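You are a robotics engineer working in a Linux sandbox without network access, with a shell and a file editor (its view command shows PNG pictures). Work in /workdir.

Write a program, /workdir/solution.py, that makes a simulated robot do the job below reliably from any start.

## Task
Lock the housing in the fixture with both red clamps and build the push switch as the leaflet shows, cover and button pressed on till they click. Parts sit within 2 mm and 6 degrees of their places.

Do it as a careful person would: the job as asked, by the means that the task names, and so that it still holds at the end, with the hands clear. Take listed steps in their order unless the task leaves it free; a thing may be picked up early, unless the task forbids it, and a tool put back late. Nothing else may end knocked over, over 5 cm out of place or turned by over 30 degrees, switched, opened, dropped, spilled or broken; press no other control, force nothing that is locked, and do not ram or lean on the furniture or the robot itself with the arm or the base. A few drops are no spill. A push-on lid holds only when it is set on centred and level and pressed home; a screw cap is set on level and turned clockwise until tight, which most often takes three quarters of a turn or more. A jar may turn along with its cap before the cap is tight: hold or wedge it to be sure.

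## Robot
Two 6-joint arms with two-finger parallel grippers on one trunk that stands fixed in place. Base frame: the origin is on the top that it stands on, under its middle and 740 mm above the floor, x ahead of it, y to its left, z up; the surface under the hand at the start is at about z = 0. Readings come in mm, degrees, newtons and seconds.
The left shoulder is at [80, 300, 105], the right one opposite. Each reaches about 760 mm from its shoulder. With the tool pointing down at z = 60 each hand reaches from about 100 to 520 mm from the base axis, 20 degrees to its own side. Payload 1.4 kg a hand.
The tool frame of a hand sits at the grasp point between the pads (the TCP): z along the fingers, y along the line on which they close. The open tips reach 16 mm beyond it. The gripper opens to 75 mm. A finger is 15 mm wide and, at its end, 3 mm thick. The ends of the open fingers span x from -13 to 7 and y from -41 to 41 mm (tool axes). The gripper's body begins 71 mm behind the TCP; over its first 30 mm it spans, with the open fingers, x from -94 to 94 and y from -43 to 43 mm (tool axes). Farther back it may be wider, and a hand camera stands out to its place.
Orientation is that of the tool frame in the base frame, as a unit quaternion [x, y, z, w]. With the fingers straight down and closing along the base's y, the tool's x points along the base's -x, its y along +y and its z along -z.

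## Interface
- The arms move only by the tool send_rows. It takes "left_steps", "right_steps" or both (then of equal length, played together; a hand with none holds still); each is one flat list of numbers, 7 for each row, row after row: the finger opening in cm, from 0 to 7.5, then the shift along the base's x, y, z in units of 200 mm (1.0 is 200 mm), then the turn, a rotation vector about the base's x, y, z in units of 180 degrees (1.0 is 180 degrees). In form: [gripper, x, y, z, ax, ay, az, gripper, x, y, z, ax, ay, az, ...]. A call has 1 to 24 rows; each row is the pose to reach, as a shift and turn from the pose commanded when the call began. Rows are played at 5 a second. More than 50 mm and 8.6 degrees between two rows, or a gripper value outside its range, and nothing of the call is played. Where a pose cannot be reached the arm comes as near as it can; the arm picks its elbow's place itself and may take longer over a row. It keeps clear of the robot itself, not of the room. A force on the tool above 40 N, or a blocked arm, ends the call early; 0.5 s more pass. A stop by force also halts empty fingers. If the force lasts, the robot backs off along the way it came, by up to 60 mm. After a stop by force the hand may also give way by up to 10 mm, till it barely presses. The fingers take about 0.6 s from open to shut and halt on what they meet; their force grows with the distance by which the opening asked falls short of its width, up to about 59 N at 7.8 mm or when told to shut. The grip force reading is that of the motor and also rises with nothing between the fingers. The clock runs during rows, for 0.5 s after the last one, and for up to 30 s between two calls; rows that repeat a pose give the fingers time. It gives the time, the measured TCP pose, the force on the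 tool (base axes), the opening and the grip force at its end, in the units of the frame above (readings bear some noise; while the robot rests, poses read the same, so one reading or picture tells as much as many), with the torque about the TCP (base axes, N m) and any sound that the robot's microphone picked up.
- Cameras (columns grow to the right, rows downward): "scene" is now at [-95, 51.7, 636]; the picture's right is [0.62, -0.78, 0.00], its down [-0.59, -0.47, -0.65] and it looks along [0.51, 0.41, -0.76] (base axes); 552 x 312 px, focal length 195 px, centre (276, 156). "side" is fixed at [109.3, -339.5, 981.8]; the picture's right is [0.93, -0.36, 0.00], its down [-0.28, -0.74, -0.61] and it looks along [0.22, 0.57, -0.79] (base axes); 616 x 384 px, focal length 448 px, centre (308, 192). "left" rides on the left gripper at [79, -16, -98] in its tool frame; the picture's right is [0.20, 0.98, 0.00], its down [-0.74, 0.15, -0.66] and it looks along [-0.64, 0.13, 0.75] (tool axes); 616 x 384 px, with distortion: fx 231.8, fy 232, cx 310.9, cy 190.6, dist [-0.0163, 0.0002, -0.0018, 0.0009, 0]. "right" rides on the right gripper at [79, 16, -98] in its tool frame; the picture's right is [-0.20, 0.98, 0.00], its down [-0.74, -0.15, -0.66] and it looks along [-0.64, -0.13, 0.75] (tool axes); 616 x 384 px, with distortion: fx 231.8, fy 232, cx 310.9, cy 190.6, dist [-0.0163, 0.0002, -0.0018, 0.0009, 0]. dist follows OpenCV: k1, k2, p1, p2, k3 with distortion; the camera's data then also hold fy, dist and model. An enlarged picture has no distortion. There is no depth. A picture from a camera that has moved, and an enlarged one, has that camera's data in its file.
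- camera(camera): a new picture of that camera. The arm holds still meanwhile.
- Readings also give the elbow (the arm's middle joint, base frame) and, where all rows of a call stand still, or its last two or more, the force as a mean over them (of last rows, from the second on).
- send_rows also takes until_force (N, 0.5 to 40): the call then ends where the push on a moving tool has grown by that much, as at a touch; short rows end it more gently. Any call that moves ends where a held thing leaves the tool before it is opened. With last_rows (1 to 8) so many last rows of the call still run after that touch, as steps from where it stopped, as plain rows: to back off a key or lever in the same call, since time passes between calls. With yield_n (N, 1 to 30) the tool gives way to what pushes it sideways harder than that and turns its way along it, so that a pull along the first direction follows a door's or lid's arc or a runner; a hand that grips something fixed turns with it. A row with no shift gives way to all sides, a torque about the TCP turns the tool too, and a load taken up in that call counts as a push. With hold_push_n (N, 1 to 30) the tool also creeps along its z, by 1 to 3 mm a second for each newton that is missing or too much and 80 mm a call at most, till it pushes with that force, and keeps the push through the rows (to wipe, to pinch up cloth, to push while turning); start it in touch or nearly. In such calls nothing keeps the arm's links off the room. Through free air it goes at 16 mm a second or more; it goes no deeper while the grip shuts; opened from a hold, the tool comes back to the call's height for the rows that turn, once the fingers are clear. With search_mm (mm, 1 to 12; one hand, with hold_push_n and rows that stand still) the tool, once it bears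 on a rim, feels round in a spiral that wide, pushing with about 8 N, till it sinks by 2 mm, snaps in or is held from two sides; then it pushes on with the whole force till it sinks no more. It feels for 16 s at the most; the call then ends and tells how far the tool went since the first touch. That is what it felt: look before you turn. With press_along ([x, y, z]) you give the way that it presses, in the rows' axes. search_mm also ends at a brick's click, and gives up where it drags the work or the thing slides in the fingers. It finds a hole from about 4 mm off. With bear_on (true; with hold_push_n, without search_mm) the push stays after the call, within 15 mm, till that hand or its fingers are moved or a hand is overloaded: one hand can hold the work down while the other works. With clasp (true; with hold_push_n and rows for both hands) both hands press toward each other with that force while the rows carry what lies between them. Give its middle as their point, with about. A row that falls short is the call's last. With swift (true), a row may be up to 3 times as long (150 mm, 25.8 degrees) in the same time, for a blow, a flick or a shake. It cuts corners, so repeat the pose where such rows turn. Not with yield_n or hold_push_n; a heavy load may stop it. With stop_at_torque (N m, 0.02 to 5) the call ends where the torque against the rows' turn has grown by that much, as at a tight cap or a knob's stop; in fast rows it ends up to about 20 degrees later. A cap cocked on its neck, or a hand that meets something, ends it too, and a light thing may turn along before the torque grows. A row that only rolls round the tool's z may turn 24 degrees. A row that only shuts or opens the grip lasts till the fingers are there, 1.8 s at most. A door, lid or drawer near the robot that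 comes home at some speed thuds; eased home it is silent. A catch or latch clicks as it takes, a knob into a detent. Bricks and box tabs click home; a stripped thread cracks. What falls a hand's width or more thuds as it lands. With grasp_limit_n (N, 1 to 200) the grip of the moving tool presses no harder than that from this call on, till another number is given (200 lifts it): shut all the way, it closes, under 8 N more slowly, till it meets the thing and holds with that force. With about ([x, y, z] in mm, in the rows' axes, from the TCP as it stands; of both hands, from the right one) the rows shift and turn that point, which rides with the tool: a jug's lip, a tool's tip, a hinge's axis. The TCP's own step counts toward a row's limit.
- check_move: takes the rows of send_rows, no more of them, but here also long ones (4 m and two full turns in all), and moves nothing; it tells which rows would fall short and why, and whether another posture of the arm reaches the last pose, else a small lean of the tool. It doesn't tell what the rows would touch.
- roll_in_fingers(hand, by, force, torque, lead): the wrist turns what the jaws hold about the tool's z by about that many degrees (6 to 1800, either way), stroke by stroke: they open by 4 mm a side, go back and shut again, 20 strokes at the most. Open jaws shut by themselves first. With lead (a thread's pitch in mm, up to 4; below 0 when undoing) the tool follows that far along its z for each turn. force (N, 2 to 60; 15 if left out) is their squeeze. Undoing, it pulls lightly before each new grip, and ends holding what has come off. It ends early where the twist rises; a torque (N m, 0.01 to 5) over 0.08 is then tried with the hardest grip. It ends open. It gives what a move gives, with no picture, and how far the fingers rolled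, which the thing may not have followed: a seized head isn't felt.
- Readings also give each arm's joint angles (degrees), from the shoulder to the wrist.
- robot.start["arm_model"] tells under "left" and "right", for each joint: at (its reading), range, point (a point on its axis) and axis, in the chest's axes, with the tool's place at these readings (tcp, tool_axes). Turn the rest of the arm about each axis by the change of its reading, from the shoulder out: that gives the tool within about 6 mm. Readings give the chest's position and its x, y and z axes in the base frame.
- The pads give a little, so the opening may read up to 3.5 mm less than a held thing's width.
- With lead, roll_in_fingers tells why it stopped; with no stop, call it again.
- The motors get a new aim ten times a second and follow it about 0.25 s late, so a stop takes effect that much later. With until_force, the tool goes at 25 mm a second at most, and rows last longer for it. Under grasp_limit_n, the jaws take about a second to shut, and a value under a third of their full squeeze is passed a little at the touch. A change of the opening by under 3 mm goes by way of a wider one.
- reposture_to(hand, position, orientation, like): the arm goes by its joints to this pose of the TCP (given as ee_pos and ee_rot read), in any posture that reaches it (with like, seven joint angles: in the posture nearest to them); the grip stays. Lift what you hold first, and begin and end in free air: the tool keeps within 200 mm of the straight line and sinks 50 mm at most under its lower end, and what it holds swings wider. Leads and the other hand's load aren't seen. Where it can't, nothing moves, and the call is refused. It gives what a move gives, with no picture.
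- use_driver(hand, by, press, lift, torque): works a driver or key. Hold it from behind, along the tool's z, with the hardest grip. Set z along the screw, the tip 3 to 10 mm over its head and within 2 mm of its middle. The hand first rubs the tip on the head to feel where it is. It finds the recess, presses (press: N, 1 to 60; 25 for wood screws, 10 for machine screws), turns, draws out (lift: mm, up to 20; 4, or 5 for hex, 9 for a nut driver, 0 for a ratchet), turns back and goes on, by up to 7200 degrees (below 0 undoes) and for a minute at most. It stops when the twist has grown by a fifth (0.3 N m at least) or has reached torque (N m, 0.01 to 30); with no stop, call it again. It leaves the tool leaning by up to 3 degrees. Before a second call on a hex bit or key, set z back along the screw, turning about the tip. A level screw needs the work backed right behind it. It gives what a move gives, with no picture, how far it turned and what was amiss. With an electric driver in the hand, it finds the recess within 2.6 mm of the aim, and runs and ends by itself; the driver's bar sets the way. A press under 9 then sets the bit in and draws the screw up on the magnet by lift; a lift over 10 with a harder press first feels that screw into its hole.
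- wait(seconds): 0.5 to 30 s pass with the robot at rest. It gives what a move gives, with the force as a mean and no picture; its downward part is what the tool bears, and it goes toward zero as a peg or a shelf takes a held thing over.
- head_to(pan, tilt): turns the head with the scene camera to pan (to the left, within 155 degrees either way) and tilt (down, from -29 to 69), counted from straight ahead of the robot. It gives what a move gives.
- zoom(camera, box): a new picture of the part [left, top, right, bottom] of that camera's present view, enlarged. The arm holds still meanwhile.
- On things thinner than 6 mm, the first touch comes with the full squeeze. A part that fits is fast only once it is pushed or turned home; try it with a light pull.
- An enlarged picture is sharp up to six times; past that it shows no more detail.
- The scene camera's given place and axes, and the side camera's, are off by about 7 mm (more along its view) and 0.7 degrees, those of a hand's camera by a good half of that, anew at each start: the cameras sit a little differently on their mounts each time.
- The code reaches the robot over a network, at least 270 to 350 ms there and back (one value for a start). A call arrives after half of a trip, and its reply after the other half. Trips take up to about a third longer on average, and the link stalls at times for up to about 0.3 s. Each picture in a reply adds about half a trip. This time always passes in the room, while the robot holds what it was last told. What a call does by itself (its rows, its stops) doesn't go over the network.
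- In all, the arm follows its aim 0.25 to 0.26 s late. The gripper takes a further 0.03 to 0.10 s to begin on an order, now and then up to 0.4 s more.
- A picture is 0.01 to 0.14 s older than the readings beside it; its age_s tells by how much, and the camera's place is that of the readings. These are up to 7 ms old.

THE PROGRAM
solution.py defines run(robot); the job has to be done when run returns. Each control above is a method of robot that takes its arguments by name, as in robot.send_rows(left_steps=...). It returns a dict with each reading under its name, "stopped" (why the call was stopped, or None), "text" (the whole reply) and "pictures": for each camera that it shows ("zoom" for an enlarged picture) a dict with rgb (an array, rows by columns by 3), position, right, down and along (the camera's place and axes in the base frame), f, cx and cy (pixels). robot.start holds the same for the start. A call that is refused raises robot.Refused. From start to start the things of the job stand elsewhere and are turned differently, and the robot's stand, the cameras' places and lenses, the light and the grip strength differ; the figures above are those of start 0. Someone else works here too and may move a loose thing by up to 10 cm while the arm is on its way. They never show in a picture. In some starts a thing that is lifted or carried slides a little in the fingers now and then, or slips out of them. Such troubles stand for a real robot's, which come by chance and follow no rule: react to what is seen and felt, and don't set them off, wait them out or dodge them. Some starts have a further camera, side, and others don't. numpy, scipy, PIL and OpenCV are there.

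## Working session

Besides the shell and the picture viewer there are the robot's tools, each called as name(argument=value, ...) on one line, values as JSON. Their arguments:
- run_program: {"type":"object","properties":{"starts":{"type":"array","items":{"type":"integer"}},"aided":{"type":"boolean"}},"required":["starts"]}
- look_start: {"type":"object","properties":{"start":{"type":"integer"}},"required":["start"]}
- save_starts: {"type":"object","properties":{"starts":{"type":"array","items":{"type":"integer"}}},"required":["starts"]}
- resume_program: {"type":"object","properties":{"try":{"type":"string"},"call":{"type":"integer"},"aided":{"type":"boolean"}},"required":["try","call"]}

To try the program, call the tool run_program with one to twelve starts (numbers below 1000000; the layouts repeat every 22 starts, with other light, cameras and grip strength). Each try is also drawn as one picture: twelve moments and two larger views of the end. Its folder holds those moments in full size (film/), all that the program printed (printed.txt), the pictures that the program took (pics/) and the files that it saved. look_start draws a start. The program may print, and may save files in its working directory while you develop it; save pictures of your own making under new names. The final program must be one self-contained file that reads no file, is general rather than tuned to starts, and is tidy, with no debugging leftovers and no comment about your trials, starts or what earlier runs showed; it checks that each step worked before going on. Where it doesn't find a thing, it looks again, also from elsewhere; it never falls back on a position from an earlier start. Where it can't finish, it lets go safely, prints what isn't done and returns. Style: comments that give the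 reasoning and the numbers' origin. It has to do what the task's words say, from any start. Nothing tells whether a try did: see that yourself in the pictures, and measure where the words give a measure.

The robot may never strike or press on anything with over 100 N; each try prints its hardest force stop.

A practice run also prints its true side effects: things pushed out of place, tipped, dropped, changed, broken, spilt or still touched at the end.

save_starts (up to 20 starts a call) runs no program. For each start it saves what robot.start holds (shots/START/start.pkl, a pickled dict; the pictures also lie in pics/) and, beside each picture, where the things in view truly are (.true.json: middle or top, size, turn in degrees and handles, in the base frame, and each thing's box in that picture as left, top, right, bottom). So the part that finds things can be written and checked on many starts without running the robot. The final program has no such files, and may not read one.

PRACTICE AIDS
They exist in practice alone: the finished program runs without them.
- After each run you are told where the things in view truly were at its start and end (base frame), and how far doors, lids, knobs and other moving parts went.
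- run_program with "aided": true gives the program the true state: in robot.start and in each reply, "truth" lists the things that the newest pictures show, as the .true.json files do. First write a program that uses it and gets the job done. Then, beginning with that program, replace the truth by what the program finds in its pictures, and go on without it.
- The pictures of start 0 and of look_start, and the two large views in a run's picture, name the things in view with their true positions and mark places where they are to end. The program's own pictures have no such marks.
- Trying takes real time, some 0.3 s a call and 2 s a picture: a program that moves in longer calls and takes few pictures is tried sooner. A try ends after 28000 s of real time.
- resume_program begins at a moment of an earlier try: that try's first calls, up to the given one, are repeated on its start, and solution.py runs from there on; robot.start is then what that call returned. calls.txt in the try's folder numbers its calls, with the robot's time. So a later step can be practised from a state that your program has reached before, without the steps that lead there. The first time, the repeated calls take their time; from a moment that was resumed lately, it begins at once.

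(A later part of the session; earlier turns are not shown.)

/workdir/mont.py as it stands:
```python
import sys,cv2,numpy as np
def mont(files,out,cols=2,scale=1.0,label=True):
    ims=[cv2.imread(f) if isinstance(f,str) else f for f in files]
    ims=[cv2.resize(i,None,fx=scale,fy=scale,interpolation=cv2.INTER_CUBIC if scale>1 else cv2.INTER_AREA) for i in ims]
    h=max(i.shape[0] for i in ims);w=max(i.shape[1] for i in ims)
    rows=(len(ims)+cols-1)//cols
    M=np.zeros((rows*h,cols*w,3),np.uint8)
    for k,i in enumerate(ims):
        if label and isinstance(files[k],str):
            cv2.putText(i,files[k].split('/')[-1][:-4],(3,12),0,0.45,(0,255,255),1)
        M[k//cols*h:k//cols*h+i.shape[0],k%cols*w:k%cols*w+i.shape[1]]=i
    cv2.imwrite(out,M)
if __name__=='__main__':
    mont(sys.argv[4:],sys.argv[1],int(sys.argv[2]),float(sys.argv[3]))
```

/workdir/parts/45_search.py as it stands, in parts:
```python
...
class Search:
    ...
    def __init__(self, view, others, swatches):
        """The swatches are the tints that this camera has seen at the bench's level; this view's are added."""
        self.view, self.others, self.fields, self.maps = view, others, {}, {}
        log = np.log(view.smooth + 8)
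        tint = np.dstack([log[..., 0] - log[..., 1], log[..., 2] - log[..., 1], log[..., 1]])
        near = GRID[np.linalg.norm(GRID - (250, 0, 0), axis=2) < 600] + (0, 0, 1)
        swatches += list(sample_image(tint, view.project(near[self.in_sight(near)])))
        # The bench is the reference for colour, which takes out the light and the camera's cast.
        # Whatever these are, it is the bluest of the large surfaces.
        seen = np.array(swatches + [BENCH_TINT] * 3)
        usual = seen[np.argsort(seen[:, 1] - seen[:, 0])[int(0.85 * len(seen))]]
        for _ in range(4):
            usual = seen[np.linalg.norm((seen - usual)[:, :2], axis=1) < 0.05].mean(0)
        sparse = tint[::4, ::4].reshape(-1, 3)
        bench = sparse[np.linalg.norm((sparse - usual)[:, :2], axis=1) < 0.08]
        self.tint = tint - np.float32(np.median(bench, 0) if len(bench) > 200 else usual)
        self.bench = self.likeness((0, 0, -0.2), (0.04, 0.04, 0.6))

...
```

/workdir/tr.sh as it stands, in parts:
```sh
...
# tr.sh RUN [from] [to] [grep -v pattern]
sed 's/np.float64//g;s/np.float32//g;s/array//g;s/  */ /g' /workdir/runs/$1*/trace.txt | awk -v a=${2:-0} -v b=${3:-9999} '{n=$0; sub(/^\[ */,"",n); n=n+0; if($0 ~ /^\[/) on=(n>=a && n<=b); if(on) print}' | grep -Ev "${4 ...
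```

```bash
cd /workdir; grep -E "DROP|top |FOUND|seat |RSS|END|choice|SETBACK|push|closed|explore" runs/051_start0/trace.txt | sed -n '10,$p' | sed 's/np.float64//g;s/np.float32//g;s/  */ /g' | cut -c1-150 | grep -v "dropped for" | head -150
```

```text
[ 80] top housing sup 0.65 q 1.36 L1707 (0.5 -0.6 -0.5 | 0.6 0.6 0.2)
[ 80] top housing sup 0.65 q 1.36 L1706 (0.5 -0.6 -0.5 | 0.6 0.6 0.2)
[ 80] top housing sup 0.65 q 1.36 L1710 (0.5 -0.6 -0.5 | 0.6 0.6 0.2)
[ 80] top housing sup 0.65 q 1.37 L1746 (1.7 -0.3 1.4 | 1.2 0.1 0.2)
[ 80] top housing sup 0.00 q 0.00 L0 (-157.8 -147.3 -55.2 | 51.1 -21.3 -41.9)
[ 80] top housing sup 0.65 q 1.36 L1731 (0.7 -0.5 -0.2 | 0.8 0.6 0.2)
[ 80] top housing sup 0.35 q 0.93 L816 (65.5 -136.8 -32.0 | 40.5 41.8 -44.9)
[ 80] top time 10.4 rss 532
[ 82] FOUND housing (382.8 208.2 62.1 | 0.8 -0.8 -134.7)
[ 89] push 6 (1.1 -1.7 97.9 | -127.0 127.0 1.8) 11.3 []
[ 90] push 12 (1.2 -1.9 97.3 | -126.9 126.9 2.6) 17.2 []
[ 95] seat housing (0.6 -0.5 -0.2 | 0.4 0.1 0.1)
[121] choice contact unit 3.7 ('left', '(2.0 -0.0 46.2 | -179.3 0.0 15.7)', '(0.0 0.0 0.0 | 0.0 0.0 0.0)', (26.0))
[130] closed 5.5 7.0 7.0
[133] DROP contact unit 0 0 22
[137] top contact unit sup 0.24 q 0.70 L647 (1.3 0.1 7.3 | -0.7 3.2 0.3)
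[137] top contact unit sup 0.28 q 0.77 L646 (-1.2 -0.0 7.2 | -1.0 3.0 -0.3)
[137] top contact unit sup 0.29 q 0.79 L646 (-0.6 -1.2 5.0 | -3.8 -3.5 -0.2)
[137] top contact unit sup 0.31 q 0.84 L640 (0.1 -1.2 6.0 | -4.0 -8.6 1.1)
[137] top contact unit sup 0.65 q 1.35 L837 (7.8 0.6 10.8 | -0.3 -42.5 0.6)
[137] top contact unit sup 0.00 q 0.43 L11 (-88.3 -95.3 -50.7 | 148.0 -15.6 -30.4)
[137] top contact unit sup 0.38 q 0.88 L596 (-58.9 45.9 10.9 | 96.6 -48.0 -38.3)
[137] top contact unit sup 0.68 q 1.36 L835 (7.7 0.6 10.4 | -0.0 -42.5 0.1)
[137] top time 25.4 rss 532
[139] FOUND contact unit (372.4 208.0 78.4 | -49.6 -21.0 -127.3)
[139] choice contact unit 6.2 ('left', '(2.8 -4.9 46.3 | -139.3 80.4 37.3)', '(0.0 0.0 0.0 | 0.0 0.0 0.0)', (26.0))
[149] closed 5.8 7.0 7.0
[169] seat contact unit (-0.2 -0.1 0.5 | -0.0 0.3 0.2)
[169] choice orange terminal 4.1 ('left', '(3.9 -0.0 32.5 | -177.3 0.0 31.3)', '(0.0 0.0 0.0 | 0.0 0.0 0.0)', (48.0))
[185] closed 28.1 29.0 29.0
[189] DROP orange terminal 0 0 22
[193] top orange terminal sup 0.37 q 0.94 L563 (8.3 3.0 6.2 | 6.2 -14.4 -4.9)
[193] top orange terminal sup 0.41 q 1.00 L586 (8.3 3.0 8.7 | 6.5 -14.7 -4.4)
[193] top orange terminal sup 0.34 q 0.97 L577 (4.7 1.8 9.6 | 3.8 -9.7 -1.5)
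[193] top orange terminal sup 0.39 q 1.05 L684 (5.0 1.6 17.6 | 4.9 -8.8 -2.4)
[193] top orange terminal sup 0.67 q 1.54 L745 (9.6 1.0 12.1 | 0.6 -49.0 -0.9)
[193] top orange terminal sup 0.66 q 1.53 L746 (9.7 1.0 12.2 | 0.7 -49.0 -0.9)
[193] top time 19.7 rss 532
[195] FOUND orange terminal (395.7 231.4 80.5 | -56.4 -24.1 -124.7)
[195] choice orange terminal 17.2 ('left', '(8.7 0.0 19.8 | 163.1 -0.0 -76.1)', '(0.1 1.5 0.1 | 7.7 -0.0 -9.2)', (54.0))
[205] closed 29.0 29.0 34.74923473116638
[215] FOUND orange terminal (345.2 396.4 -0.0 | 0.0 -0.0 155.6)
[215] choice orange terminal 1.2 ('left', '(-0.0 -0.0 31.4 | 180.0 -0.0 0.0)', '(0.0 0.0 0.0 | 0.0 0.0 0.0)', (48.0))
[220] closed 27.9 29.0 29.0
[235] seat orange terminal (0.1 0.1 -0.8 | -0.2 -0.6 0.1)
[235] choice green terminal 1.1 ('left', '(-0.0 -0.0 31.4 | 0.0 180.0 0.0)', '(0.0 0.0 0.0 | 0.0 0.0 0.0)', (48.0))
[248] closed 28.1 29.0 29.0
[251] DROP green terminal 0 0 22
[255] top green terminal sup 0.31 q 0.80 L419 (-2.2 0.3 -1.6 | 5.4 5.7 0.3)
[255] top green terminal sup 0.27 q 0.88 L585 (-1.1 -1.9 18.1 | 6.1 -10.8 2.7)
[255] top green terminal sup 0.20 q 0.77 L467 (0.1 -1.6 11.9 | 0.4 -6.7 2.1)
[255] top green terminal sup 0.40 q 1.20 L630 (-2.9 -2.4 17.6 | -10.6 13.1 0.3)
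[255] top green terminal sup 0.75 q 1.59 L543 (0.5 -0.4 10.7 | -12.5 12.4 1.1)
[255] top green terminal sup 0.75 q 1.59 L543 (0.5 -0.4 10.7 | -12.6 12.4 1.1)
[255] top green terminal sup 0.44 q 0.90 L645 (-64.4 36.9 29.5 | 126.1 117.1 8.2)
[255] top time 30.3 rss 532
[257] FOUND green terminal (353.2 190.4 80.3 | 8.8 21.3 -132.0)
[257] choice green terminal 7.3 ('left', '(2.0 -0.0 32.2 | -0.0 -170.0 -0.0)', '(0.0 0.0 0.0 | 0.0 0.0 0.0)', (48.0))
[263] closed 28.0 29.0 29.0
[294] seat green terminal (0.0 -0.0 -1.0 | 0.3 0.5 -0.3)
[294] choice first cord grip 1.4 ('left', '(-0.0 -2.0 31.7 | -122.0 122.0 10.7)', '(0.0 0.0 0.0 | 0.0 0.0 0.0)', (42.0))
[303] closed 21.0 22.0 22.0
[306] DROP first cord grip 0 0 22
[310] top first cord grip sup 0.81 q 1.58 L276 (1.2 0.8 -2.5 | 1.7 -2.2 -0.2)
[310] top first cord grip sup 0.30 q 0.77 L340 (-0.1 -0.1 4.8 | -1.6 2.6 2.1)
[310] top first cord grip sup 0.29 q 0.68 L463 (0.8 0.7 17.2 | 0.7 -2.3 -0.3)
[310] top first cord grip sup 0.55 q 1.17 L211 (13.0 162.1 -55.8 | 23.9 116.5 43.9)
[310] top first cord grip sup 0.36 q 0.96 L574 (25.0 -41.9 55.4 | -75.0 35.8 47.9)
[310] top time 28.6 rss 532
[312] FOUND first cord grip (417.9 220.5 67.7 | -0.8 -0.5 -135.0)
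[321] push 6 (-33.8 16.4 105.8 | -179.1 -0.6 -0.1) 10.7 []
[322] push 12 (-33.5 16.2 104.7 | -178.4 -0.6 0.8) 15.7 []
[327] seat first cord grip (0.0 -0.5 0.5 | -2.0 -0.3 0.6)
[327] choice second cord grip 12.4 ('left', '(0.0 3.9 32.0 | 116.4 -116.4 20.5)', '(0.0 0.0 0.0 | 0.0 0.0 0.0)', (42.0))
[333] closed 20.8 22.0 22.0
[342] choice second cord grip 1.2 ('left', '(0.0 2.0 31.7 | 122.0 122.0 -10.7)', '(0.0 0.0 0.0 | 0.0 0.0 0.0)', (42.0))
[348] closed 21.1 22.0 22.0
[351] DROP second cord grip 0 0 22
[355] top second cord grip sup 0.83 q 1.44 L276 (0.6 -0.4 -0.0 | -0.9 -1.4 -1.2)
[355] top second cord grip sup 0.32 q 0.79 L325 (-1.9 -1.0 9.6 | 5.4 3.7 9.3)
[355] top second cord grip sup 0.46 q 0.81 L368 (1.0 -8.1 7.6 | -27.0 -3.9 -3.7)
[355] top second cord grip sup 0.37 q 0.87 L437 (0.2 -2.9 17.6 | -5.9 -0.9 -1.2)
[355] top second cord grip sup 0.43 q 1.11 L435 (-56.3 -3.2 25.4 | -97.6 -24.5 140.3)
[355] top second cord grip sup 0.57 q 1.14 L193 (36.3 152.8 -50.7 | -129.2 -18.2 46.3)
[355] top second cord grip sup 0.41 q 0.98 L708 (-33.9 -13.3 55.4 | 111.5 49.3 -32.4)
[355] top time 27.3 rss 532
[357] FOUND second cord grip (369.4 173.1 69.7 | -1.5 0.1 -135.7)
[367] push 6 (35.6 15.7 105.6 | 0.7 180.0 0.7) 10.0 []
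[368] push 12 (35.5 16.0 104.8 | -0.7 -179.6 -2.7) 15.2 []
[373] seat second cord grip (0.1 0.3 -0.2 | -0.4 -1.1 -0.8)
[373] choice lamp 15.1 ('left', '(-7.6 4.4 34.5 | 33.9 126.4 -15.8)', '(0.0 0.0 0.0 | 0.0 0.0 0.0)', (32.0))
[389] closed 10.7 11.6 11.6
[398] choice lamp 1.1 ('left', '(-2.0 0.0 36.2 | 0.0 170.0 0.0)', '(0.0 0.0 0.0 | 0.0 0.0 0.0)', (32.0))
[412] closed 10.6 11.6 11.6
[415] DROP lamp 0 0 22
[419] top lamp sup 0.39 q 0.59 L334 (-1.9 -5.5 10.9 | -2.3 -2.3 -1.1)
[419] top lamp sup 0.39 q 0.61 L263 (-4.5 -5.9 2.8 | -14.0 10.6 -1.4)
[419] top lamp sup 0.25 q 0.45 L327 (-0.2 -1.8 9.2 | -4.6 -1.1 -3.7)
[419] top lamp sup 0.27 q 0.45 L424 (-3.2 -6.3 29.8 | 0.6 -1.3 -1.3)
[419] top lamp sup 0.78 q 1.55 L218 (-44.5 105.0 -61.9 | 85.5 38.4 31.4)
[419] top lamp sup 0.38 q 0.92 L438 (-10.6 -5.5 34.6 | 68.2 -4.1 0.5)
[419] top lamp sup 0.35 q 0.89 L439 (1.6 -9.1 56.7 | 132.1 21.0 9.7)
[419] top time 1.1 rss 532
[420] FOUND lamp (500.3 154.2 6.0 | 67.8 -69.3 -71.4)
[420] choice lamp 25.8 ('left', '(-0.0 12.7 18.0 | 76.6 -76.6 64.3)', '(0.0 0.0 0.0 | 0.0 0.0 0.0)', (32.0))
[440] closed 11.1 11.6 11.6
[454] top lamp sup 0.00 q 0.00 L0 (0.0 0.0 0.0 | 0.0 0.0 0.0)
[454] top lamp sup 0.00 q 0.00 L0 (0.0 0.0 5.0 | 0.0 0.0 0.0)
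[454] top lamp sup 0.00 q 0.00 L0 (0.0 -0.0 10.0 | 0.0 0.0 0.0)
[454] top lamp sup 0.00 q 0.00 L0 (0.0 -0.0 15.0 | 0.0 0.0 0.0)
[454] top lamp sup 0.58 q 1.38 L393 (-79.9 105.8 -63.8 | 77.6 38.3 30.7)
[454] top lamp sup 0.73 q 1.26 L141 (-29.7 166.7 -59.5 | 56.3 -59.2 -77.2)
[454] top time 0.8 rss 532
[455] FOUND lamp (526.1 178.8 6.0 | 67.6 -69.5 -70.5)
[455] choice lamp 25.1 ('left', '(-0.0 12.7 18.0 | 76.6 -76.6 64.3)', '(0.0 0.0 0.0 | 0.0 0.0 0.0)', (32.0))
[466] closed 10.8 11.6 11.6
[476] FOUND lamp (528.5 177.8 6.0 | 67.5 -71.2 -71.7)
[476] choice lamp 25.5 ('left', '(-0.0 12.7 18.0 | 76.6 -76.6 64.3)', '(0.0 0.0 0.0 | 0.0 0.0 0.0)', (32.0))
[487] closed 10.9 11.6 11.6
[497] FOUND lamp (526.9 177.9 6.0 | 67.5 -71.3 -71.7)
[497] choice lamp 25.5 ('left', '(-0.0 12.7 18.0 | 76.6 -76.6 64.3)', '(0.0 0.0 0.0 | 0.0 0.0 0.0)', (32.0))
[505] closed 10.8 11.6 11.6
[515] FOUND lamp (528.9 178.4 6.0 | 67.6 -71.3 -71.7)
[515] choice lamp 25.6 ('left', '(-0.0 12.7 18.0 | 76.6 -76.6 64.3)', '(0.0 0.0 0.0 | 0.0 0.0 0.0)', (32.0))
[525] closed 10.7 11.6 11.6
[539] top lamp sup 0.00 q 0.00 L0 (0.0 0.0 0.0 | 0.0 0.0 0.0)
[539] top lamp sup 0.00 q 0.00 L0 (-0.0 0.0 5.0 | 0.0 0.0 0.0)
[539] top lamp sup 0.00 q 0.00 L0 (0.0 0.0 10.0 | 0.0 0.0 0.0)
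[539] top lamp sup 0.00 q 0.00 L0 (-0.0 0.0 15.0 | 0.0 0.0 0.0)
[539] top lamp sup 0.57 q 1.35 L367 (-78.3 106.5 -60.7 | 82.5 38.6 29.8)
[539] top lamp sup 0.82 q 1.39 L145 (-27.5 166.8 -52.3 | 67.5 -68.4 -70.1)
[539] top lamp sup 0.24 q 0.74 L532 (-89.9 182.4 -18.4 | -139.9 -106.9 5.9)
[539] top time 0.8 rss 532
[541] FOUND lamp (533.0 98.0 13.9 | 40.1 98.5 102.4)
[541] choice lamp inf False
[541] SETBACK the lamp cannot be gripped 
[543] top lamp sup 0.00 q 0.00 L0 (0.0 0.0 0.0 | 0.0 0.0 0.0)
[543] top lamp sup 0.00 q 0.00 L0 (0.0 0.0 5.0 | 0.0 0.0 0.0)
[543] top lamp sup 0.00 q 0.00 L0 (0.0 0.0 10.0 | 0.0 0.0 0.0)
[543] top lamp sup 0.00 q 0.00 L0 (0.0 0.0 15.0 | 0.0 0.0 0.0)
[543] top lamp sup 0.50 q 0.75 L107 (-30.7 195.3 -48.9 | 89.4 -3.6 -3.8)
[543] top lamp sup 0.36 q 0.83 L112 (-89.2 201.2 -37.5 | 81.8 -3.5 -3.5)
[543] top lamp sup 0.67 q 1.37 L85 (-70.4 79.9 -78.4 | 18.5 42.3 128.4)
[543] top lamp sup 0.39 q 0.86 L263 (-63.3 170.9 -64.8 | 30.2 29.8 76.2)
[543] top time 0.8 rss 532
[546] explore [500. 140. 0.] 0.5759014367858222
[550] FOUND lamp (527.8 177.0 6.0 | 69.1 -68.1 -69.7)
[550] choice lamp 25.5 ('left', '(-0.0 12.7 18.0 | 76.6 -76.6 64.3)', '(0.0 0.0 0.0 | 0.0 0.0 0.0)', (32.0))
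[557] closed 11.0 11.6 11.6
[567] END clock 1135.1 rss 532
```

```bash
cd /workdir && ls runs/051_start0/fits/rum* runs/051_start3/fits/rum*; python3 mont.py v/a.png 4 0.4 runs/051_start0/fits/rum*;  python3 mont.py v/b.png 4 0.4 runs/051_start3/fits/rum*
```

```text
runs/051_start0/fits/rum_080.jpg
runs/051_start0/fits/rum_137.jpg
runs/051_start0/fits/rum_193.jpg
runs/051_start0/fits/rum_255.jpg
runs/051_start0/fits/rum_310.jpg
runs/051_start0/fits/rum_355.jpg
runs/051_start0/fits/rum_419.jpg
runs/051_start0/fits/rum_454.jpg
runs/051_start0/fits/rum_539.jpg
runs/051_start0/fits/rum_543.jpg
runs/051_start3/fits/rum_067.jpg
runs/051_start3/fits/rum_151.jpg
runs/051_start3/fits/rum_224.jpg
runs/051_start3/fits/rum_244.jpg
runs/051_start3/fits/rum_302.jpg
runs/051_start3/fits/rum_332.jpg
```

```bash
cd /workdir && ls && wc -l parts/*.py && ls runs | tail -20
```

```text
KEEP
__pycache__
ba.py
ba2.py
ba3.py
build.py
cal0.py
cal1.py
cal2.py
dims.py
dimsfinger.py
dimsfix.py
e1.py
e2.py
e3.py
e4.py
ed.py
fr.py
fr2.py
g1.py
g2.py
g3.py
g4.py
g5.py
h1.py
h2.py
h3.py
h4.py
h5.py
h6.py
h7.py
h8.py
harness.py
head.txt
layouts.json
lib.py
mktruth.py
mont.py
o0.txt
o1.txt
parts
parts_bak_ctx10
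parts_bak_ctx10b
parts_bak_ctx4
parts_bak_ctx7
parts_bak_ctx8
parts_bak_ctx9
pics
runs
safe_037.py
safe_044.py
shots
solution.py
src
start0
stiff.py
t1.py
t10.py
t11.py
t12.py
t13.py
t14.py
t2.py
t3.py
t4.py
t5.py
t6.py
t7.py
t8.py
t9.py
tab.py
tr.sh
v
   103 parts/10_geom.py
   157 parts/20_shape.py
   158 parts/25_body.py
   185 parts/30_models.py
   127 parts/40_fit.py
   135 parts/45_search.py
   116 parts/50_belief.py
   246 parts/60_arm.py
   276 parts/70_cell.py
   340 parts/75_finding.py
   265 parts/80_planning.py
   334 parts/85_handling.py
   118 parts/90_job.py
  2560 total
049_start73
049_start77
049_start78
049_start79
049_start80
049_start83
050_start102
050_start104
050_start105
050_start106
050_start107
050_start108
050_start109
050_start93
050_start94
050_start96
050_start98
050_start99
051_start0
051_start3
```

```bash
cd /workdir && cat parts/90_job.py
```

```text
# ======================================================================================
# The job
# ======================================================================================

STEPS = ["housing", *CLAMPS, *list(PARTS)[1:]]      # the leaflet's order


class Job(Handler):
    troubles = 0        # setbacks since the last recovery

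    def deliver(self, arm, to_bench=False):
        """Fit the held part, or set it down if a new grasp serves better, at worst where it came from."""
        name = arm.held
        grasp = Grasp(inv(self.belief.value[name]), arm.width)
        (fitting,), (turn,) = ([np.inf], [0]) if to_bench else self.fitting_costs(arm, name, [grasp])
        staging, touch, rest = self.staging(arm, name, grasp) if fitting > STAGING else (np.inf, None, None)
        say("deliver", name, fitting, staging, touch is not None and fmt(touch))
        if fitting < staging:
            self.presses[name] = 0
            self.insert(arm, turn)
        elif np.isfinite(staging):
            self.set_down(arm, touch, rest)
        else:
            self.set_down(arm, self.source, self.source)

    def advance(self, name):
        """Do whatever brings a step nearer to its end, judging by where things are now."""
        self.attempt = None
        holders = [arm for arm in self.arms.values() if arm.held]
        if name in CLAMPS:
            self.turn_clamp(name)
        elif holders:
            self.deliver(holders[0], to_bench=name in self.tumbled)        # there its faces can be told apart
        elif name not in self.known:
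            self.find(name)
        elif self.belief.parent[name] and self.has_entered(name) and self.presses[name] < 2:
            self.press(name)
        else:
            self.fetch(name)

    def fetch(self, name):
        """Pick a part up, unless it is better raked to an easier place first.  Slender ones may tip over."""
        grasp, size = self.choose_grasp(name), kind_of(name).size
        raking = 15 + 3 * size[2] / min(size[:2])
        stroke = self.choose_stroke(name) if grasp[0] > raking - 5 and not self.belief.parent[name] else [np.inf]
        if raking + stroke[0] < grasp[0]:
            self.rake(stroke[1], name, *stroke[2:])
        elif np.isfinite(grasp[0]):
            self.pick(grasp[1], name, *grasp[2:])
        else:
            self.lose(name)         # a fresh look may show it otherwise
            raise Setback(f"the {name} cannot be gripped")

    def recover(self):
        """After a setback: note what failed, find out what the hands hold, and get them into free air."""
        if self.attempt:
            self.failures.append(self.attempt)
        for arm in self.arms.values():
            if arm.held:
                arm.set_fingers(0)
                if arm.opening < max(arm.width - 8, 2):
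                    self.lose(arm.held)
                    arm.held = None
            elif arm.grip == 0 and arm.opening > 2:
                arm.set_fingers(arm.opening + 12)
            if self.clearance(arm, arm.joints[None], arm.opening, self.obstacles(arm), floor=TALLEST_PART)[0] < TRAVEL_ROOM:
                arm.withdraw(self.retreat(arm))

    def retreat(self, arm):
        """Where to draw a hand back to: straight up or along its fingers.  If even that has failed, the clearest way aslant."""
        def clearness(T):
            room = self.clearance(arm, arm.way_out(T), arm.opening, self.obstacles(arm))
            return room[-1] + 3 * room.min()

        if self.troubles > 1:
            bearings = self.random.uniform(0, 360, 8)
            return max((shift(*rot_z(bearing) @ (25, 0, 25)) @ arm.T for bearing in bearings), key=clearness)
        return max((backed_off(arm.T, 35, vertical) for vertical in (True, False)), key=lambda T: min(arm.room(arm.solve(T)), 0))

    def insist(self, action, done, tries):
        """Repeat an action until it is done, recovering from setbacks."""
        for _ in range(tries):
            if done():
                break
            try:
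                if self.troubles:
                    self.recover()
                self.troubles = 0
                action()
            except Exception as trouble:        # a refused call or a failed computation is a setback too
                print(f"setback: {trouble}")
                say("SETBACK", trouble, "" if isinstance(trouble, Setback) else __import__("traceback").format_exc())
                self.troubles += 1
        return done()

    def build(self):
        if not self.insist(self.survey, lambda: "left clamp" in self.known, 3):
            return
        for name in PARTS:      # all are found first, so that the fingers can keep clear of them
            self.insist(lambda: self.find(name), lambda: name in self.known, 2)
        for name in STEPS:
            self.stages.clear()
            if not self.insist(lambda: self.advance(name), lambda: name in self.fitted, 24):
                return

    def finish(self):
        for arm in self.arms.values():
            self.insist(lambda: self.deliver(arm, to_bench=True), lambda: not arm.held, 3)
            self.insist(lambda: self.park(arm), arm.is_parked, 3)
        missing = [name for name in STEPS if name not in self.fitted]
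        print("not done: " + ", ".join(missing) if missing else "the switch is built and clamped")


def run(robot):
    job = Job(robot)
    job.build()
    job.finish()
```

```bash
cd /workdir && cat parts/75_finding.py
```

```text
# ======================================================================================
# Finding things.  The head camera gives hints; a hand camera checks each from close by, and looks
# behind whatever hides the bench from the head.
# ======================================================================================

Hint = namedtuple("Hint", "quality place")
FAIR = 1.25     # a fit's quality goes up to 2; it is mostly over this if true and under 1.1 if not


class Finder(Cell):
    def __init__(self, robot):
        super().__init__(robot)
        self.order = list(SIDES)        # the arm nearer to the fixture comes first
        self.calibrated, self.pan = set(), 0
        self.patience = 60              # how many more searching looks the job may take
        self.hints = {kind: [] for kind in PARTS.values()}
        self.visited = {kind: [] for kind in PARTS.values()}
        self.bench = np.zeros(GRID.shape[:2], bool)     # where bare bench was seen
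        self.unseen = np.ones(GRID.shape[:2])           # how likely a missing part is to lie there
        self.lost, self.tumbled = {}, set()             # the last poses of lost parts; those found far turned from that

    def in_range(self, points):
        """Loose things lie round the fixture, in front of the panel and not much beyond an arm's length."""
        normal, distance = self.wall()
        from_shoulder = np.hypot(points[..., 0] - 60, np.abs(points[..., 1]) - 300)
        near = "fixture" not in self.known or np.linalg.norm(points - self.pose("fixture")[:3, 3], axis=-1) < 620
        return near & (points[..., 0] > -120) & (from_shoulder < 820) & (points @ normal < distance)

    def freedom(self, view, name, level=True):
        """How a thing may differ from a guess T, as seen by this camera: level on the bench, or anyhow on the fixture."""
        def covariance(T):
            if level:
                self.belief.put(name, T, level_spread(T, 100, 0.3, 0.1 if tilt_of(T) < 1 else 1.5, 30))
            else:
                self.belief.put(name, inv(self.pose("fixture")) @ T, level_spread(T, 30, 8, 12, 20), "fixture")
            return self.belief.doubt(view.camera, name)
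        return covariance

    def adopt(self, view, name, fit, level=True):
        self.freedom(view, name, level)(fit.guess)
        self.belief.observe(view.camera, name, fit.T, fit.information, fit.pull, fit_floor(view, name, fit.T))
        view.T = self.pose(view.camera)
        self.known.add(name)

    # ---- From the head ------------------------------------------------------------------

    def overview(self):
        """The head camera's view, put together from nine enlarged pictures.  Each has its own
        exposure, so it is matched to the plain picture."""
        self.robot.head_to(pan=self.pan, tilt=62)
        plain = self.robot.camera(camera="scene")["pictures"]["scene"]["rgb"]
        height, width = np.array(plain.shape[:2]) // 3
        tiles = []
        for top, left in product(height * np.arange(3), width * np.arange(3)):
            frame = [int(v) for v in (left, top, left + width, top + height)]
            tile = self.robot.zoom(camera="scene", box=frame)["pictures"]["zoom"]
            small = cv2.resize(tile["rgb"], (width, height), interpolation=cv2.INTER_AREA)
            gain = np.median((plain[top:top + height, left:left + width] + 1.0) / (small + 1.0), (0, 1))
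            tiles.append({**tile, "rgb": np.clip(tile["rgb"] * gain, 0, 255).astype(np.uint8)})
        view = View({**tiles[0], "rgb": np.vstack([np.hstack([tile["rgb"] for tile in tiles[k:k + 3]]) for k in (0, 3, 6)])})
        view.camera, self.belief.read["head"] = "scene camera", view.given
        return view

    def calibrate_head(self, view):
        """Find how the head camera truly sits, from where it sees the arms' base plates."""
        self.belief.put(view.camera, np.eye(4), spread(6, 6, 9, 0.5, 0.5, 0.5), "head")
        doubt, others = self.belief.doubt(view.camera, None), STAND[:-2] + self.solids()[len(STAND):]
        starts = [shift(x, y) for x, y in product((-10, 0, 10), repeat=2)]
        fit = max((fit_shape([view], plates_shape(), np.eye(4), doubt, others, T, 5) for T in starts), key=merit_of)
        say("plates", round(fit.support, 2), fmt(fit.T))
        if fit.support > 0.5:
            self.belief.observe(view.camera, None, fit.T, fit.information, fit.pull, spread(1, 1, 1, 0.2, 0.2, 0.1))
        view.T = self.pose(view.camera)

    def find_furniture(self, search, name):
        """The fixture is found by its teal sensor, the leaflet by its white sheet, which faces the robot
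        from behind the fixture.  Both have many like edges side by side, so the fit is started afresh
        from all round the first result."""
        def allowed(points):
            if name == "fixture":
                return self.in_range(points) & (np.hypot(*points[:, :2].T) < 800)
            across, behind, _ = apply(inv(self.pose("fixture")), points).T
            return (np.abs(across) < 550) & (np.abs(behind - 300) < 200)

        view, kind, fits = search.view, KINDS[name], []
        for place in search.patches(kind, kind.coloured[:, 2].mean(), (350, 0), 750, allowed)[:3]:
            facing = np.degrees(np.arctan2(place[1], place[0])) - 90
            reach, turns = (130, (facing - 70, facing + 70)) if name == "leaflet" else (8, None)
            fits.append(search.locate(kind, place, reach, [np.eye(4)], self.freedom(view, name), turns))
        fit = max(filter(None, fits), key=lambda fit: fit.quality, default=None)
        if fit and fit.quality > 1.0:
            guess, step = fit.guess, 0.6 * kind.grain
            doubt, steps = self.freedom(view, name)(guess), list(product((-step, 0, step), repeat=3))
            for _ in range(2):
                starts = [fit.T @ upright(x, y, np.degrees(turn / kind.radius)) for x, y, turn in steps]
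                fit = max((fit_shape([view], kind.sketch, guess, doubt, search.others, T, step / 2) for T in starts),
                          key=merit_of)
            say("plates", name, fit.support)
            fit.guess = guess
            self.adopt(view, name, fit)
            search.others = self.occluders(view)

    def note_hints(self, search, middle, reach, within):
        """Note where the missing parts may lie, and what was seen of the bench within so many mm."""
        view = search.view
        for name in {PARTS[name]: name for name in PARTS if name not in self.known}.values():
            kind, hints = kind_of(name), self.hints[PARTS[name]]
            for place in search.patches(kind, kind.coloured[:, 2].mean(), middle, reach, self.in_range)[:5]:
                fit = search.locate(kind, place, 0.45 * kind.radius, [np.eye(4)], self.freedom(view, name))
                if fit and fit.quality > 0.85:
                    hints.append(Hint(fit.quality, apply(fit.T, kind.coloured.mean(0))))
            hints.sort(key=lambda hint: -hint.quality)
            hints[:] = [hint for k, hint in enumerate(hints)
                        if all(norm(hint.place - better.place) > 15 for better in hints[:k])][:4]
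            say('hints', name, [(round(q, 2), np.round(p[:2])) for q, p in hints])
        cells = GRID.reshape(-1, 3) + (0, 0, 8)
        seen = (search.in_sight(cells) & (np.linalg.norm(cells - view.eye, axis=1) < within)).reshape(self.unseen.shape)
        self.bench |= seen & (sample_image(search.bench, view.project(GRID)) > 0.5) & self.in_range(GRID)
        self.unseen[ndimage.binary_erosion(seen)] *= 0.15

    def look_round(self):
        for arm in self.arms.values():
            self.park(arm)
        view = self.overview()
        view.T = self.pose(view.camera)
        self.note_hints(self.search(view), self.pose("fixture")[:3, 3], 560, 1300)

    def survey(self):
        """Fold the arms and find the fixture, the leaflet and hints of the parts.  Then swing the arms
        outward, as far as the back panel allows, and look at what they hid."""
        for arm in self.arms.values():
            arm.set_fingers(4)      # the work is as yet unseen, and nearly shut fingers sweep less room
            self.park(arm)
        for self.pan in (0, 35, -35, 70, -70):
            view = self.overview()
            self.calibrate_head(view)
            search = self.search(view)
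            for name in ("fixture", "leaflet"):
                if name not in self.known and (name == "fixture" or "fixture" in self.known):
                    self.find_furniture(search, name)
            if "leaflet" in self.known:
                break
        else:
            raise Setback("the fixture or the leaflet is not to be seen")
        middle = self.pose("fixture")[:3, 3]
        self.order.sort(key=lambda side: norm(middle - shoulder(side)))
        self.unseen = 1 / (1 + (np.linalg.norm(GRID - middle, axis=2) / 550) ** 6)
        self.note_hints(search, middle, 560, 1300)
        for arm in self.arms.values():
            postures = FOLDED + np.outer(np.arange(0, 56, 5) * SIDES[arm.side], np.eye(6)[0])
            normal, distance = self.wall()
            # 90 mm are left for what hangs on the panel, such as the row of sockets.
            clear = (carried(tool_frame(arm.side, postures), hand_balls(FULL_OPENING, arm.mount)) @ normal).max(1) < distance - 90
            arm.parked = postures[max(clear.cumprod().sum() - 1, 0)]
            self.park(arm)
        if any(sum(hint.quality > FAIR for hint in self.hints[kind]) < list(PARTS.values()).count(kind) for kind in self.hints):
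            self.look_round()
        for name, end in CLAMPS.items():
            self.belief.put(name, clamp_pose(end, 0), spread(0.3, 0.3, 0.3, 0.1, 0.1, 3), "fixture")
            self.known.add(name)

    # ---- From a hand --------------------------------------------------------------------

    def call_on(self, arm):
        """Give an arm the floor.  The first time, it learns its errors from views of the fixture."""
        self.park(self.arms[OTHER[arm.side]])
        if arm.side in self.calibrated:
            return
        arm.get_in_step()
        self.calibrate_camera(arm)
        used = []
        for x, distance in ((0, 280), (-70, 190), (70, 190), (0, 190)):
            target = apply(self.pose("fixture"), (x, 0, NEST_TOP))
            postures = self.viewpoints(arm, target, distance, self.known - {"leaflet"})[:12]
            if self.travel_to_any(arm, sorted(postures, key=lambda q: -min([norm(q - other) for other in used] + [50]))):
                used.append(arm.joints)
                self.look(arm, "fixture", *CLAMPS, *["leaflet"] * (distance > 200))
        self.calibrated.add(arm.side)

    def travel_to_any(self, arm, postures):
        for posture in postures[:3]:
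            route = self.route(arm, posture)
            if route is not None:
                self.take(arm, route)
                return True
        return False

    def sees_well(self, arm, place, distance):
        camera = self.pose(arm.camera)
        ray = apply(inv(camera), place)
        sight = unit(camera[:3, 3] - place)[2]
        hand = [solid.moved(arm.T) for solid in finger_solids(arm.opening)]
        return (norm(ray) < 1.5 * distance and (np.abs(ray[:2]) < (0.9 * ray[2], 0.55 * ray[2])).all() and 0.7 < sight < 0.98
                and not hidden(place + lattice((-25, 25), (-25, 25), [30]), camera[:3, 3], self.solids([arm.side]) + hand).any())

    def go_and_see(self, place, distance, afresh=False):
        """Bring a hand camera to see a place.  Gives its arm, or None."""
        for side in self.order:
            arm = self.arms[side]
            if not afresh and side in self.calibrated and self.sees_well(arm, place, distance):
                return arm
            if len(self.viewpoints(arm, place, distance)):
                self.call_on(arm)
                postures = self.viewpoints(arm, place, distance)
                if self.travel_to_any(arm, [q for q in postures if not afresh or norm(q - arm.joints) > 25]):
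                    return arm
        return None

    def inspect(self, arm, name, place):
        """Look closely at a place.  Gives whether the part lies there, upright or else in another rest."""
        kind = kind_of(name)
        reach = 35 + kind.radius
        view = arm.picture(place + lattice((-reach, reach), (-reach, reach), (-10, 15)))
        search, fits = self.search(view), []
        upright_rest, *other_rests = kind.rests()
        for rests, handicap in (([upright_rest], 0), (other_rests, 0.1)):
            height = np.mean([apply(rest, kind.coloured)[:, 2] for rest in rests])
            patches = [(patch, 0.45 * kind.radius) for patch in search.patches(kind, height, place, reach, self.in_range)[:2]]
            if all(norm((patch - place)[:2]) > 20 for patch, _ in patches):     # glare may have washed its colour out
                patches.append((place, 20))
            for patch, leeway in patches:
                fit = search.locate(kind, patch, leeway, rests, self.freedom(view, name))
                say("inspect", name, np.round(patch), len(rests), fit and (round(fit.support, 2), round(fit.quality, 2), fmt(fit.T)))
                if fit and fit.support > 0.45 and search.in_sight(apply(fit.T, kind.corners)).mean() > 0.5:
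                    fits.append((fit.quality - handicap, fit))
            quality, fit = max(fits, key=lambda entry: entry[0], default=(0, None))
            if quality > 1.55:
                break
        if quality > 1.15:
            self.adopt(view, name, fit)
        return quality > 1.15

    def check_hint(self, name):
        """Follow the best hint of a part, from another side if it has been there before."""
        kind = PARTS[name]
        quality, place = hint = self.hints[kind][0]
        visits = sum(norm(place - other) < 25 for other in self.visited[kind])
        self.visited[kind].append(place)
        likely = visits < 2 and all(solid.distance(place) > 2 for solid in self.solids(SIDES))
        arm = likely and self.go_and_see(place, 190, afresh=visits > 0)
        del self.hints[kind][0]
        if arm and self.inspect(arm, name, place):
            if norm((self.pose(name)[:3, 3] - place)[:2]) > 25:     # it may have been its twin beside it
                self.hints[kind].insert(0, hint)
        elif arm and quality > FAIR:
            self.suspect(place)         # someone has moved it
            self.note_hints(self.search(arm.picture()), place, 160, 520)

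    def landing(self, start, way, above):
        """The point of a downward ray that is so many mm higher than where it meets the bench or a known body."""
        points = start - np.outer(np.arange(start[2]), way) / way[2]
        clear = np.min([solid.distance(points) for solid in self.solids(SIDES)], 0) > 0
        return points[max(clear.cumprod().sum() - int(above), 0)]

    def fits_on_top(self, view, name, target, reach):
        """Fits of a lost part in its seat, on its rim, and tilted anyhow on whatever lies round a target.
        The long, flat parts neither turn far nor roll over in a short fall."""
        kind, seat, yaw = kind_of(name), SEATS[name], yaw_of(self.lost[name])
        search = Rummage(view, self.occluders(view), self.swatches.setdefault(view.camera, []), kind)
        freedom, solids = self.freedom(view, name, level=False), self.solids(SIDES)
        fits = [search.refine(kind, self.seat(name, 0, z), freedom) for z in np.linspace(seat.z, seat.gates[0], 4)]
        fits = [fit for fit in fits if (inv(self.seat(name)) @ fit.T)[2, 3] > -4]
        steepest, turns = (54, (yaw - 45, yaw + 45)) if kind.radius > 40 else (180, None)
        patches = search.patches(kind, target[2], target, reach, self.in_range)[:3]
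        for place in [target] + [self.landing(view.eye, patch - view.eye, 11) for patch in patches]:
            fit = search.locate(kind, place, 0.45 * kind.radius, shift(z=place[2]) @ kind.leanings(steepest), freedom, turns)
            # What is made up of the fixture's own edges would lie inside it.
            if fit and all(solid.distance(apply(fit.T, (0, 0, kind.size[2] / 2))) > 0 for solid in solids):
                fits.append(fit)
        return fits

    def rummage(self, name, scatter):
        """Look for a part round where it was lost, allowing that it lies on the fixture or leans on it.
        Among so many edges, a find has to be borne out from a second place."""
        kind, last = kind_of(name), self.lost[name]
        target = self.landing(np.r_[last[:2, 3] + self.random.normal(0, scatter, 2), 140], (0, 0, -1), 11)
        arm, reach = self.go_and_see(target, 190, afresh=True), 60 + kind.radius
        if arm is None:
            return
        view = arm.picture(target + lattice((-reach, reach), (-reach, reach), [0]))
        self.measure(view, "fixture")
        view.T = self.pose(view.camera)
        fit = max(self.fits_on_top(view, name, target, reach), key=lambda fit: fit.quality, default=None)
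        if fit is None or fit.quality < 1.1:
            return
        place = apply(fit.T, kind.coloured.mean(0))
        if apply(fit.T, kind.corners)[:, 2].min() > 6 or not self.inspect(arm, name, place):
            self.adopt(view, name, fit, level=False)
            arm = self.go_and_see(place + (0, 0, 15), 160, afresh=True)
            if arm and not self.look(arm, SEATS[name].base, name)[1]:
                self.known.discard(name)
            elif norm(to_twist(inv(last) @ fit.T)[3:]) > 45:
                self.tumbled.add(name)

    def explore(self):
        """Look at the stretch of bench where a missing part is likeliest to lie."""
        cells = GRID.reshape(-1, 3) + (0, 0, 1)
        covered = np.min([solid.distance(cells) for solid in self.solids(SIDES)], 0).reshape(self.unseen.shape) < 0
        near_bench = ndimage.binary_dilation(self.bench, iterations=8)
        weight = ndimage.gaussian_filter(self.unseen * (near_bench & self.in_range(GRID) & ~covered), 2.5) * ~covered
        target = GRID[np.unravel_index(weight.argmax(), weight.shape)]
        say("explore", target, weight.max())
        self.unseen[np.linalg.norm(GRID - target, axis=2) < 50] *= 0.4
        arm = self.go_and_see(target, 260, afresh=True)
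        if arm:
            self.note_hints(self.search(arm.picture()), target, 260, 520)

    def find(self, name):
        """Search until a part is found.  The surest hint of any missing part is followed first, so that
        one part is not taken for another.  Without hints the hands explore, and once the head looks again;
        for a part that was lost, every third look is at what it may have fallen on."""
        searches = 0
        while name not in self.known:
            hinted = [other for other in PARTS if other not in self.known and self.hints[PARTS[other]]]
            if hinted:
                self.check_hint(max(hinted, key=lambda other: self.hints[PARTS[other]][0].quality))
            elif searches < 15 and self.patience > 0:
                searches, self.patience = searches + 1, self.patience - 1
                if name in self.lost and searches % 3 == 1:
                    self.rummage(name, min(10 * (searches - 1), 50))
                else:
                    (self.look_round if searches == 3 else self.explore)()
            else:
                self.visited[PARTS[name]].clear()
                raise Setback(f"the {name} is not to be found")

    def lose(self, name):
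        """The part is not where it was believed to be, but is most likely near."""
        place, kind = self.pose(name)[:3, 3] * (1, 1, 0), PARTS[name]
        self.known.discard(name)
        self.tumbled.discard(name)
        self.lost[name] = self.pose(name)
        self.hints[kind], self.visited[kind] = [Hint(FAIR + 0.1, place + (0, 0, 12))], []
        self.unseen[:] = 0.02
        self.suspect(place)

    def suspect(self, place):
        """A part that was moved or dropped lies within about 100 mm."""
        self.unseen += np.exp(-0.5 * np.square(np.linalg.norm(GRID - place, axis=2) / 100))
```

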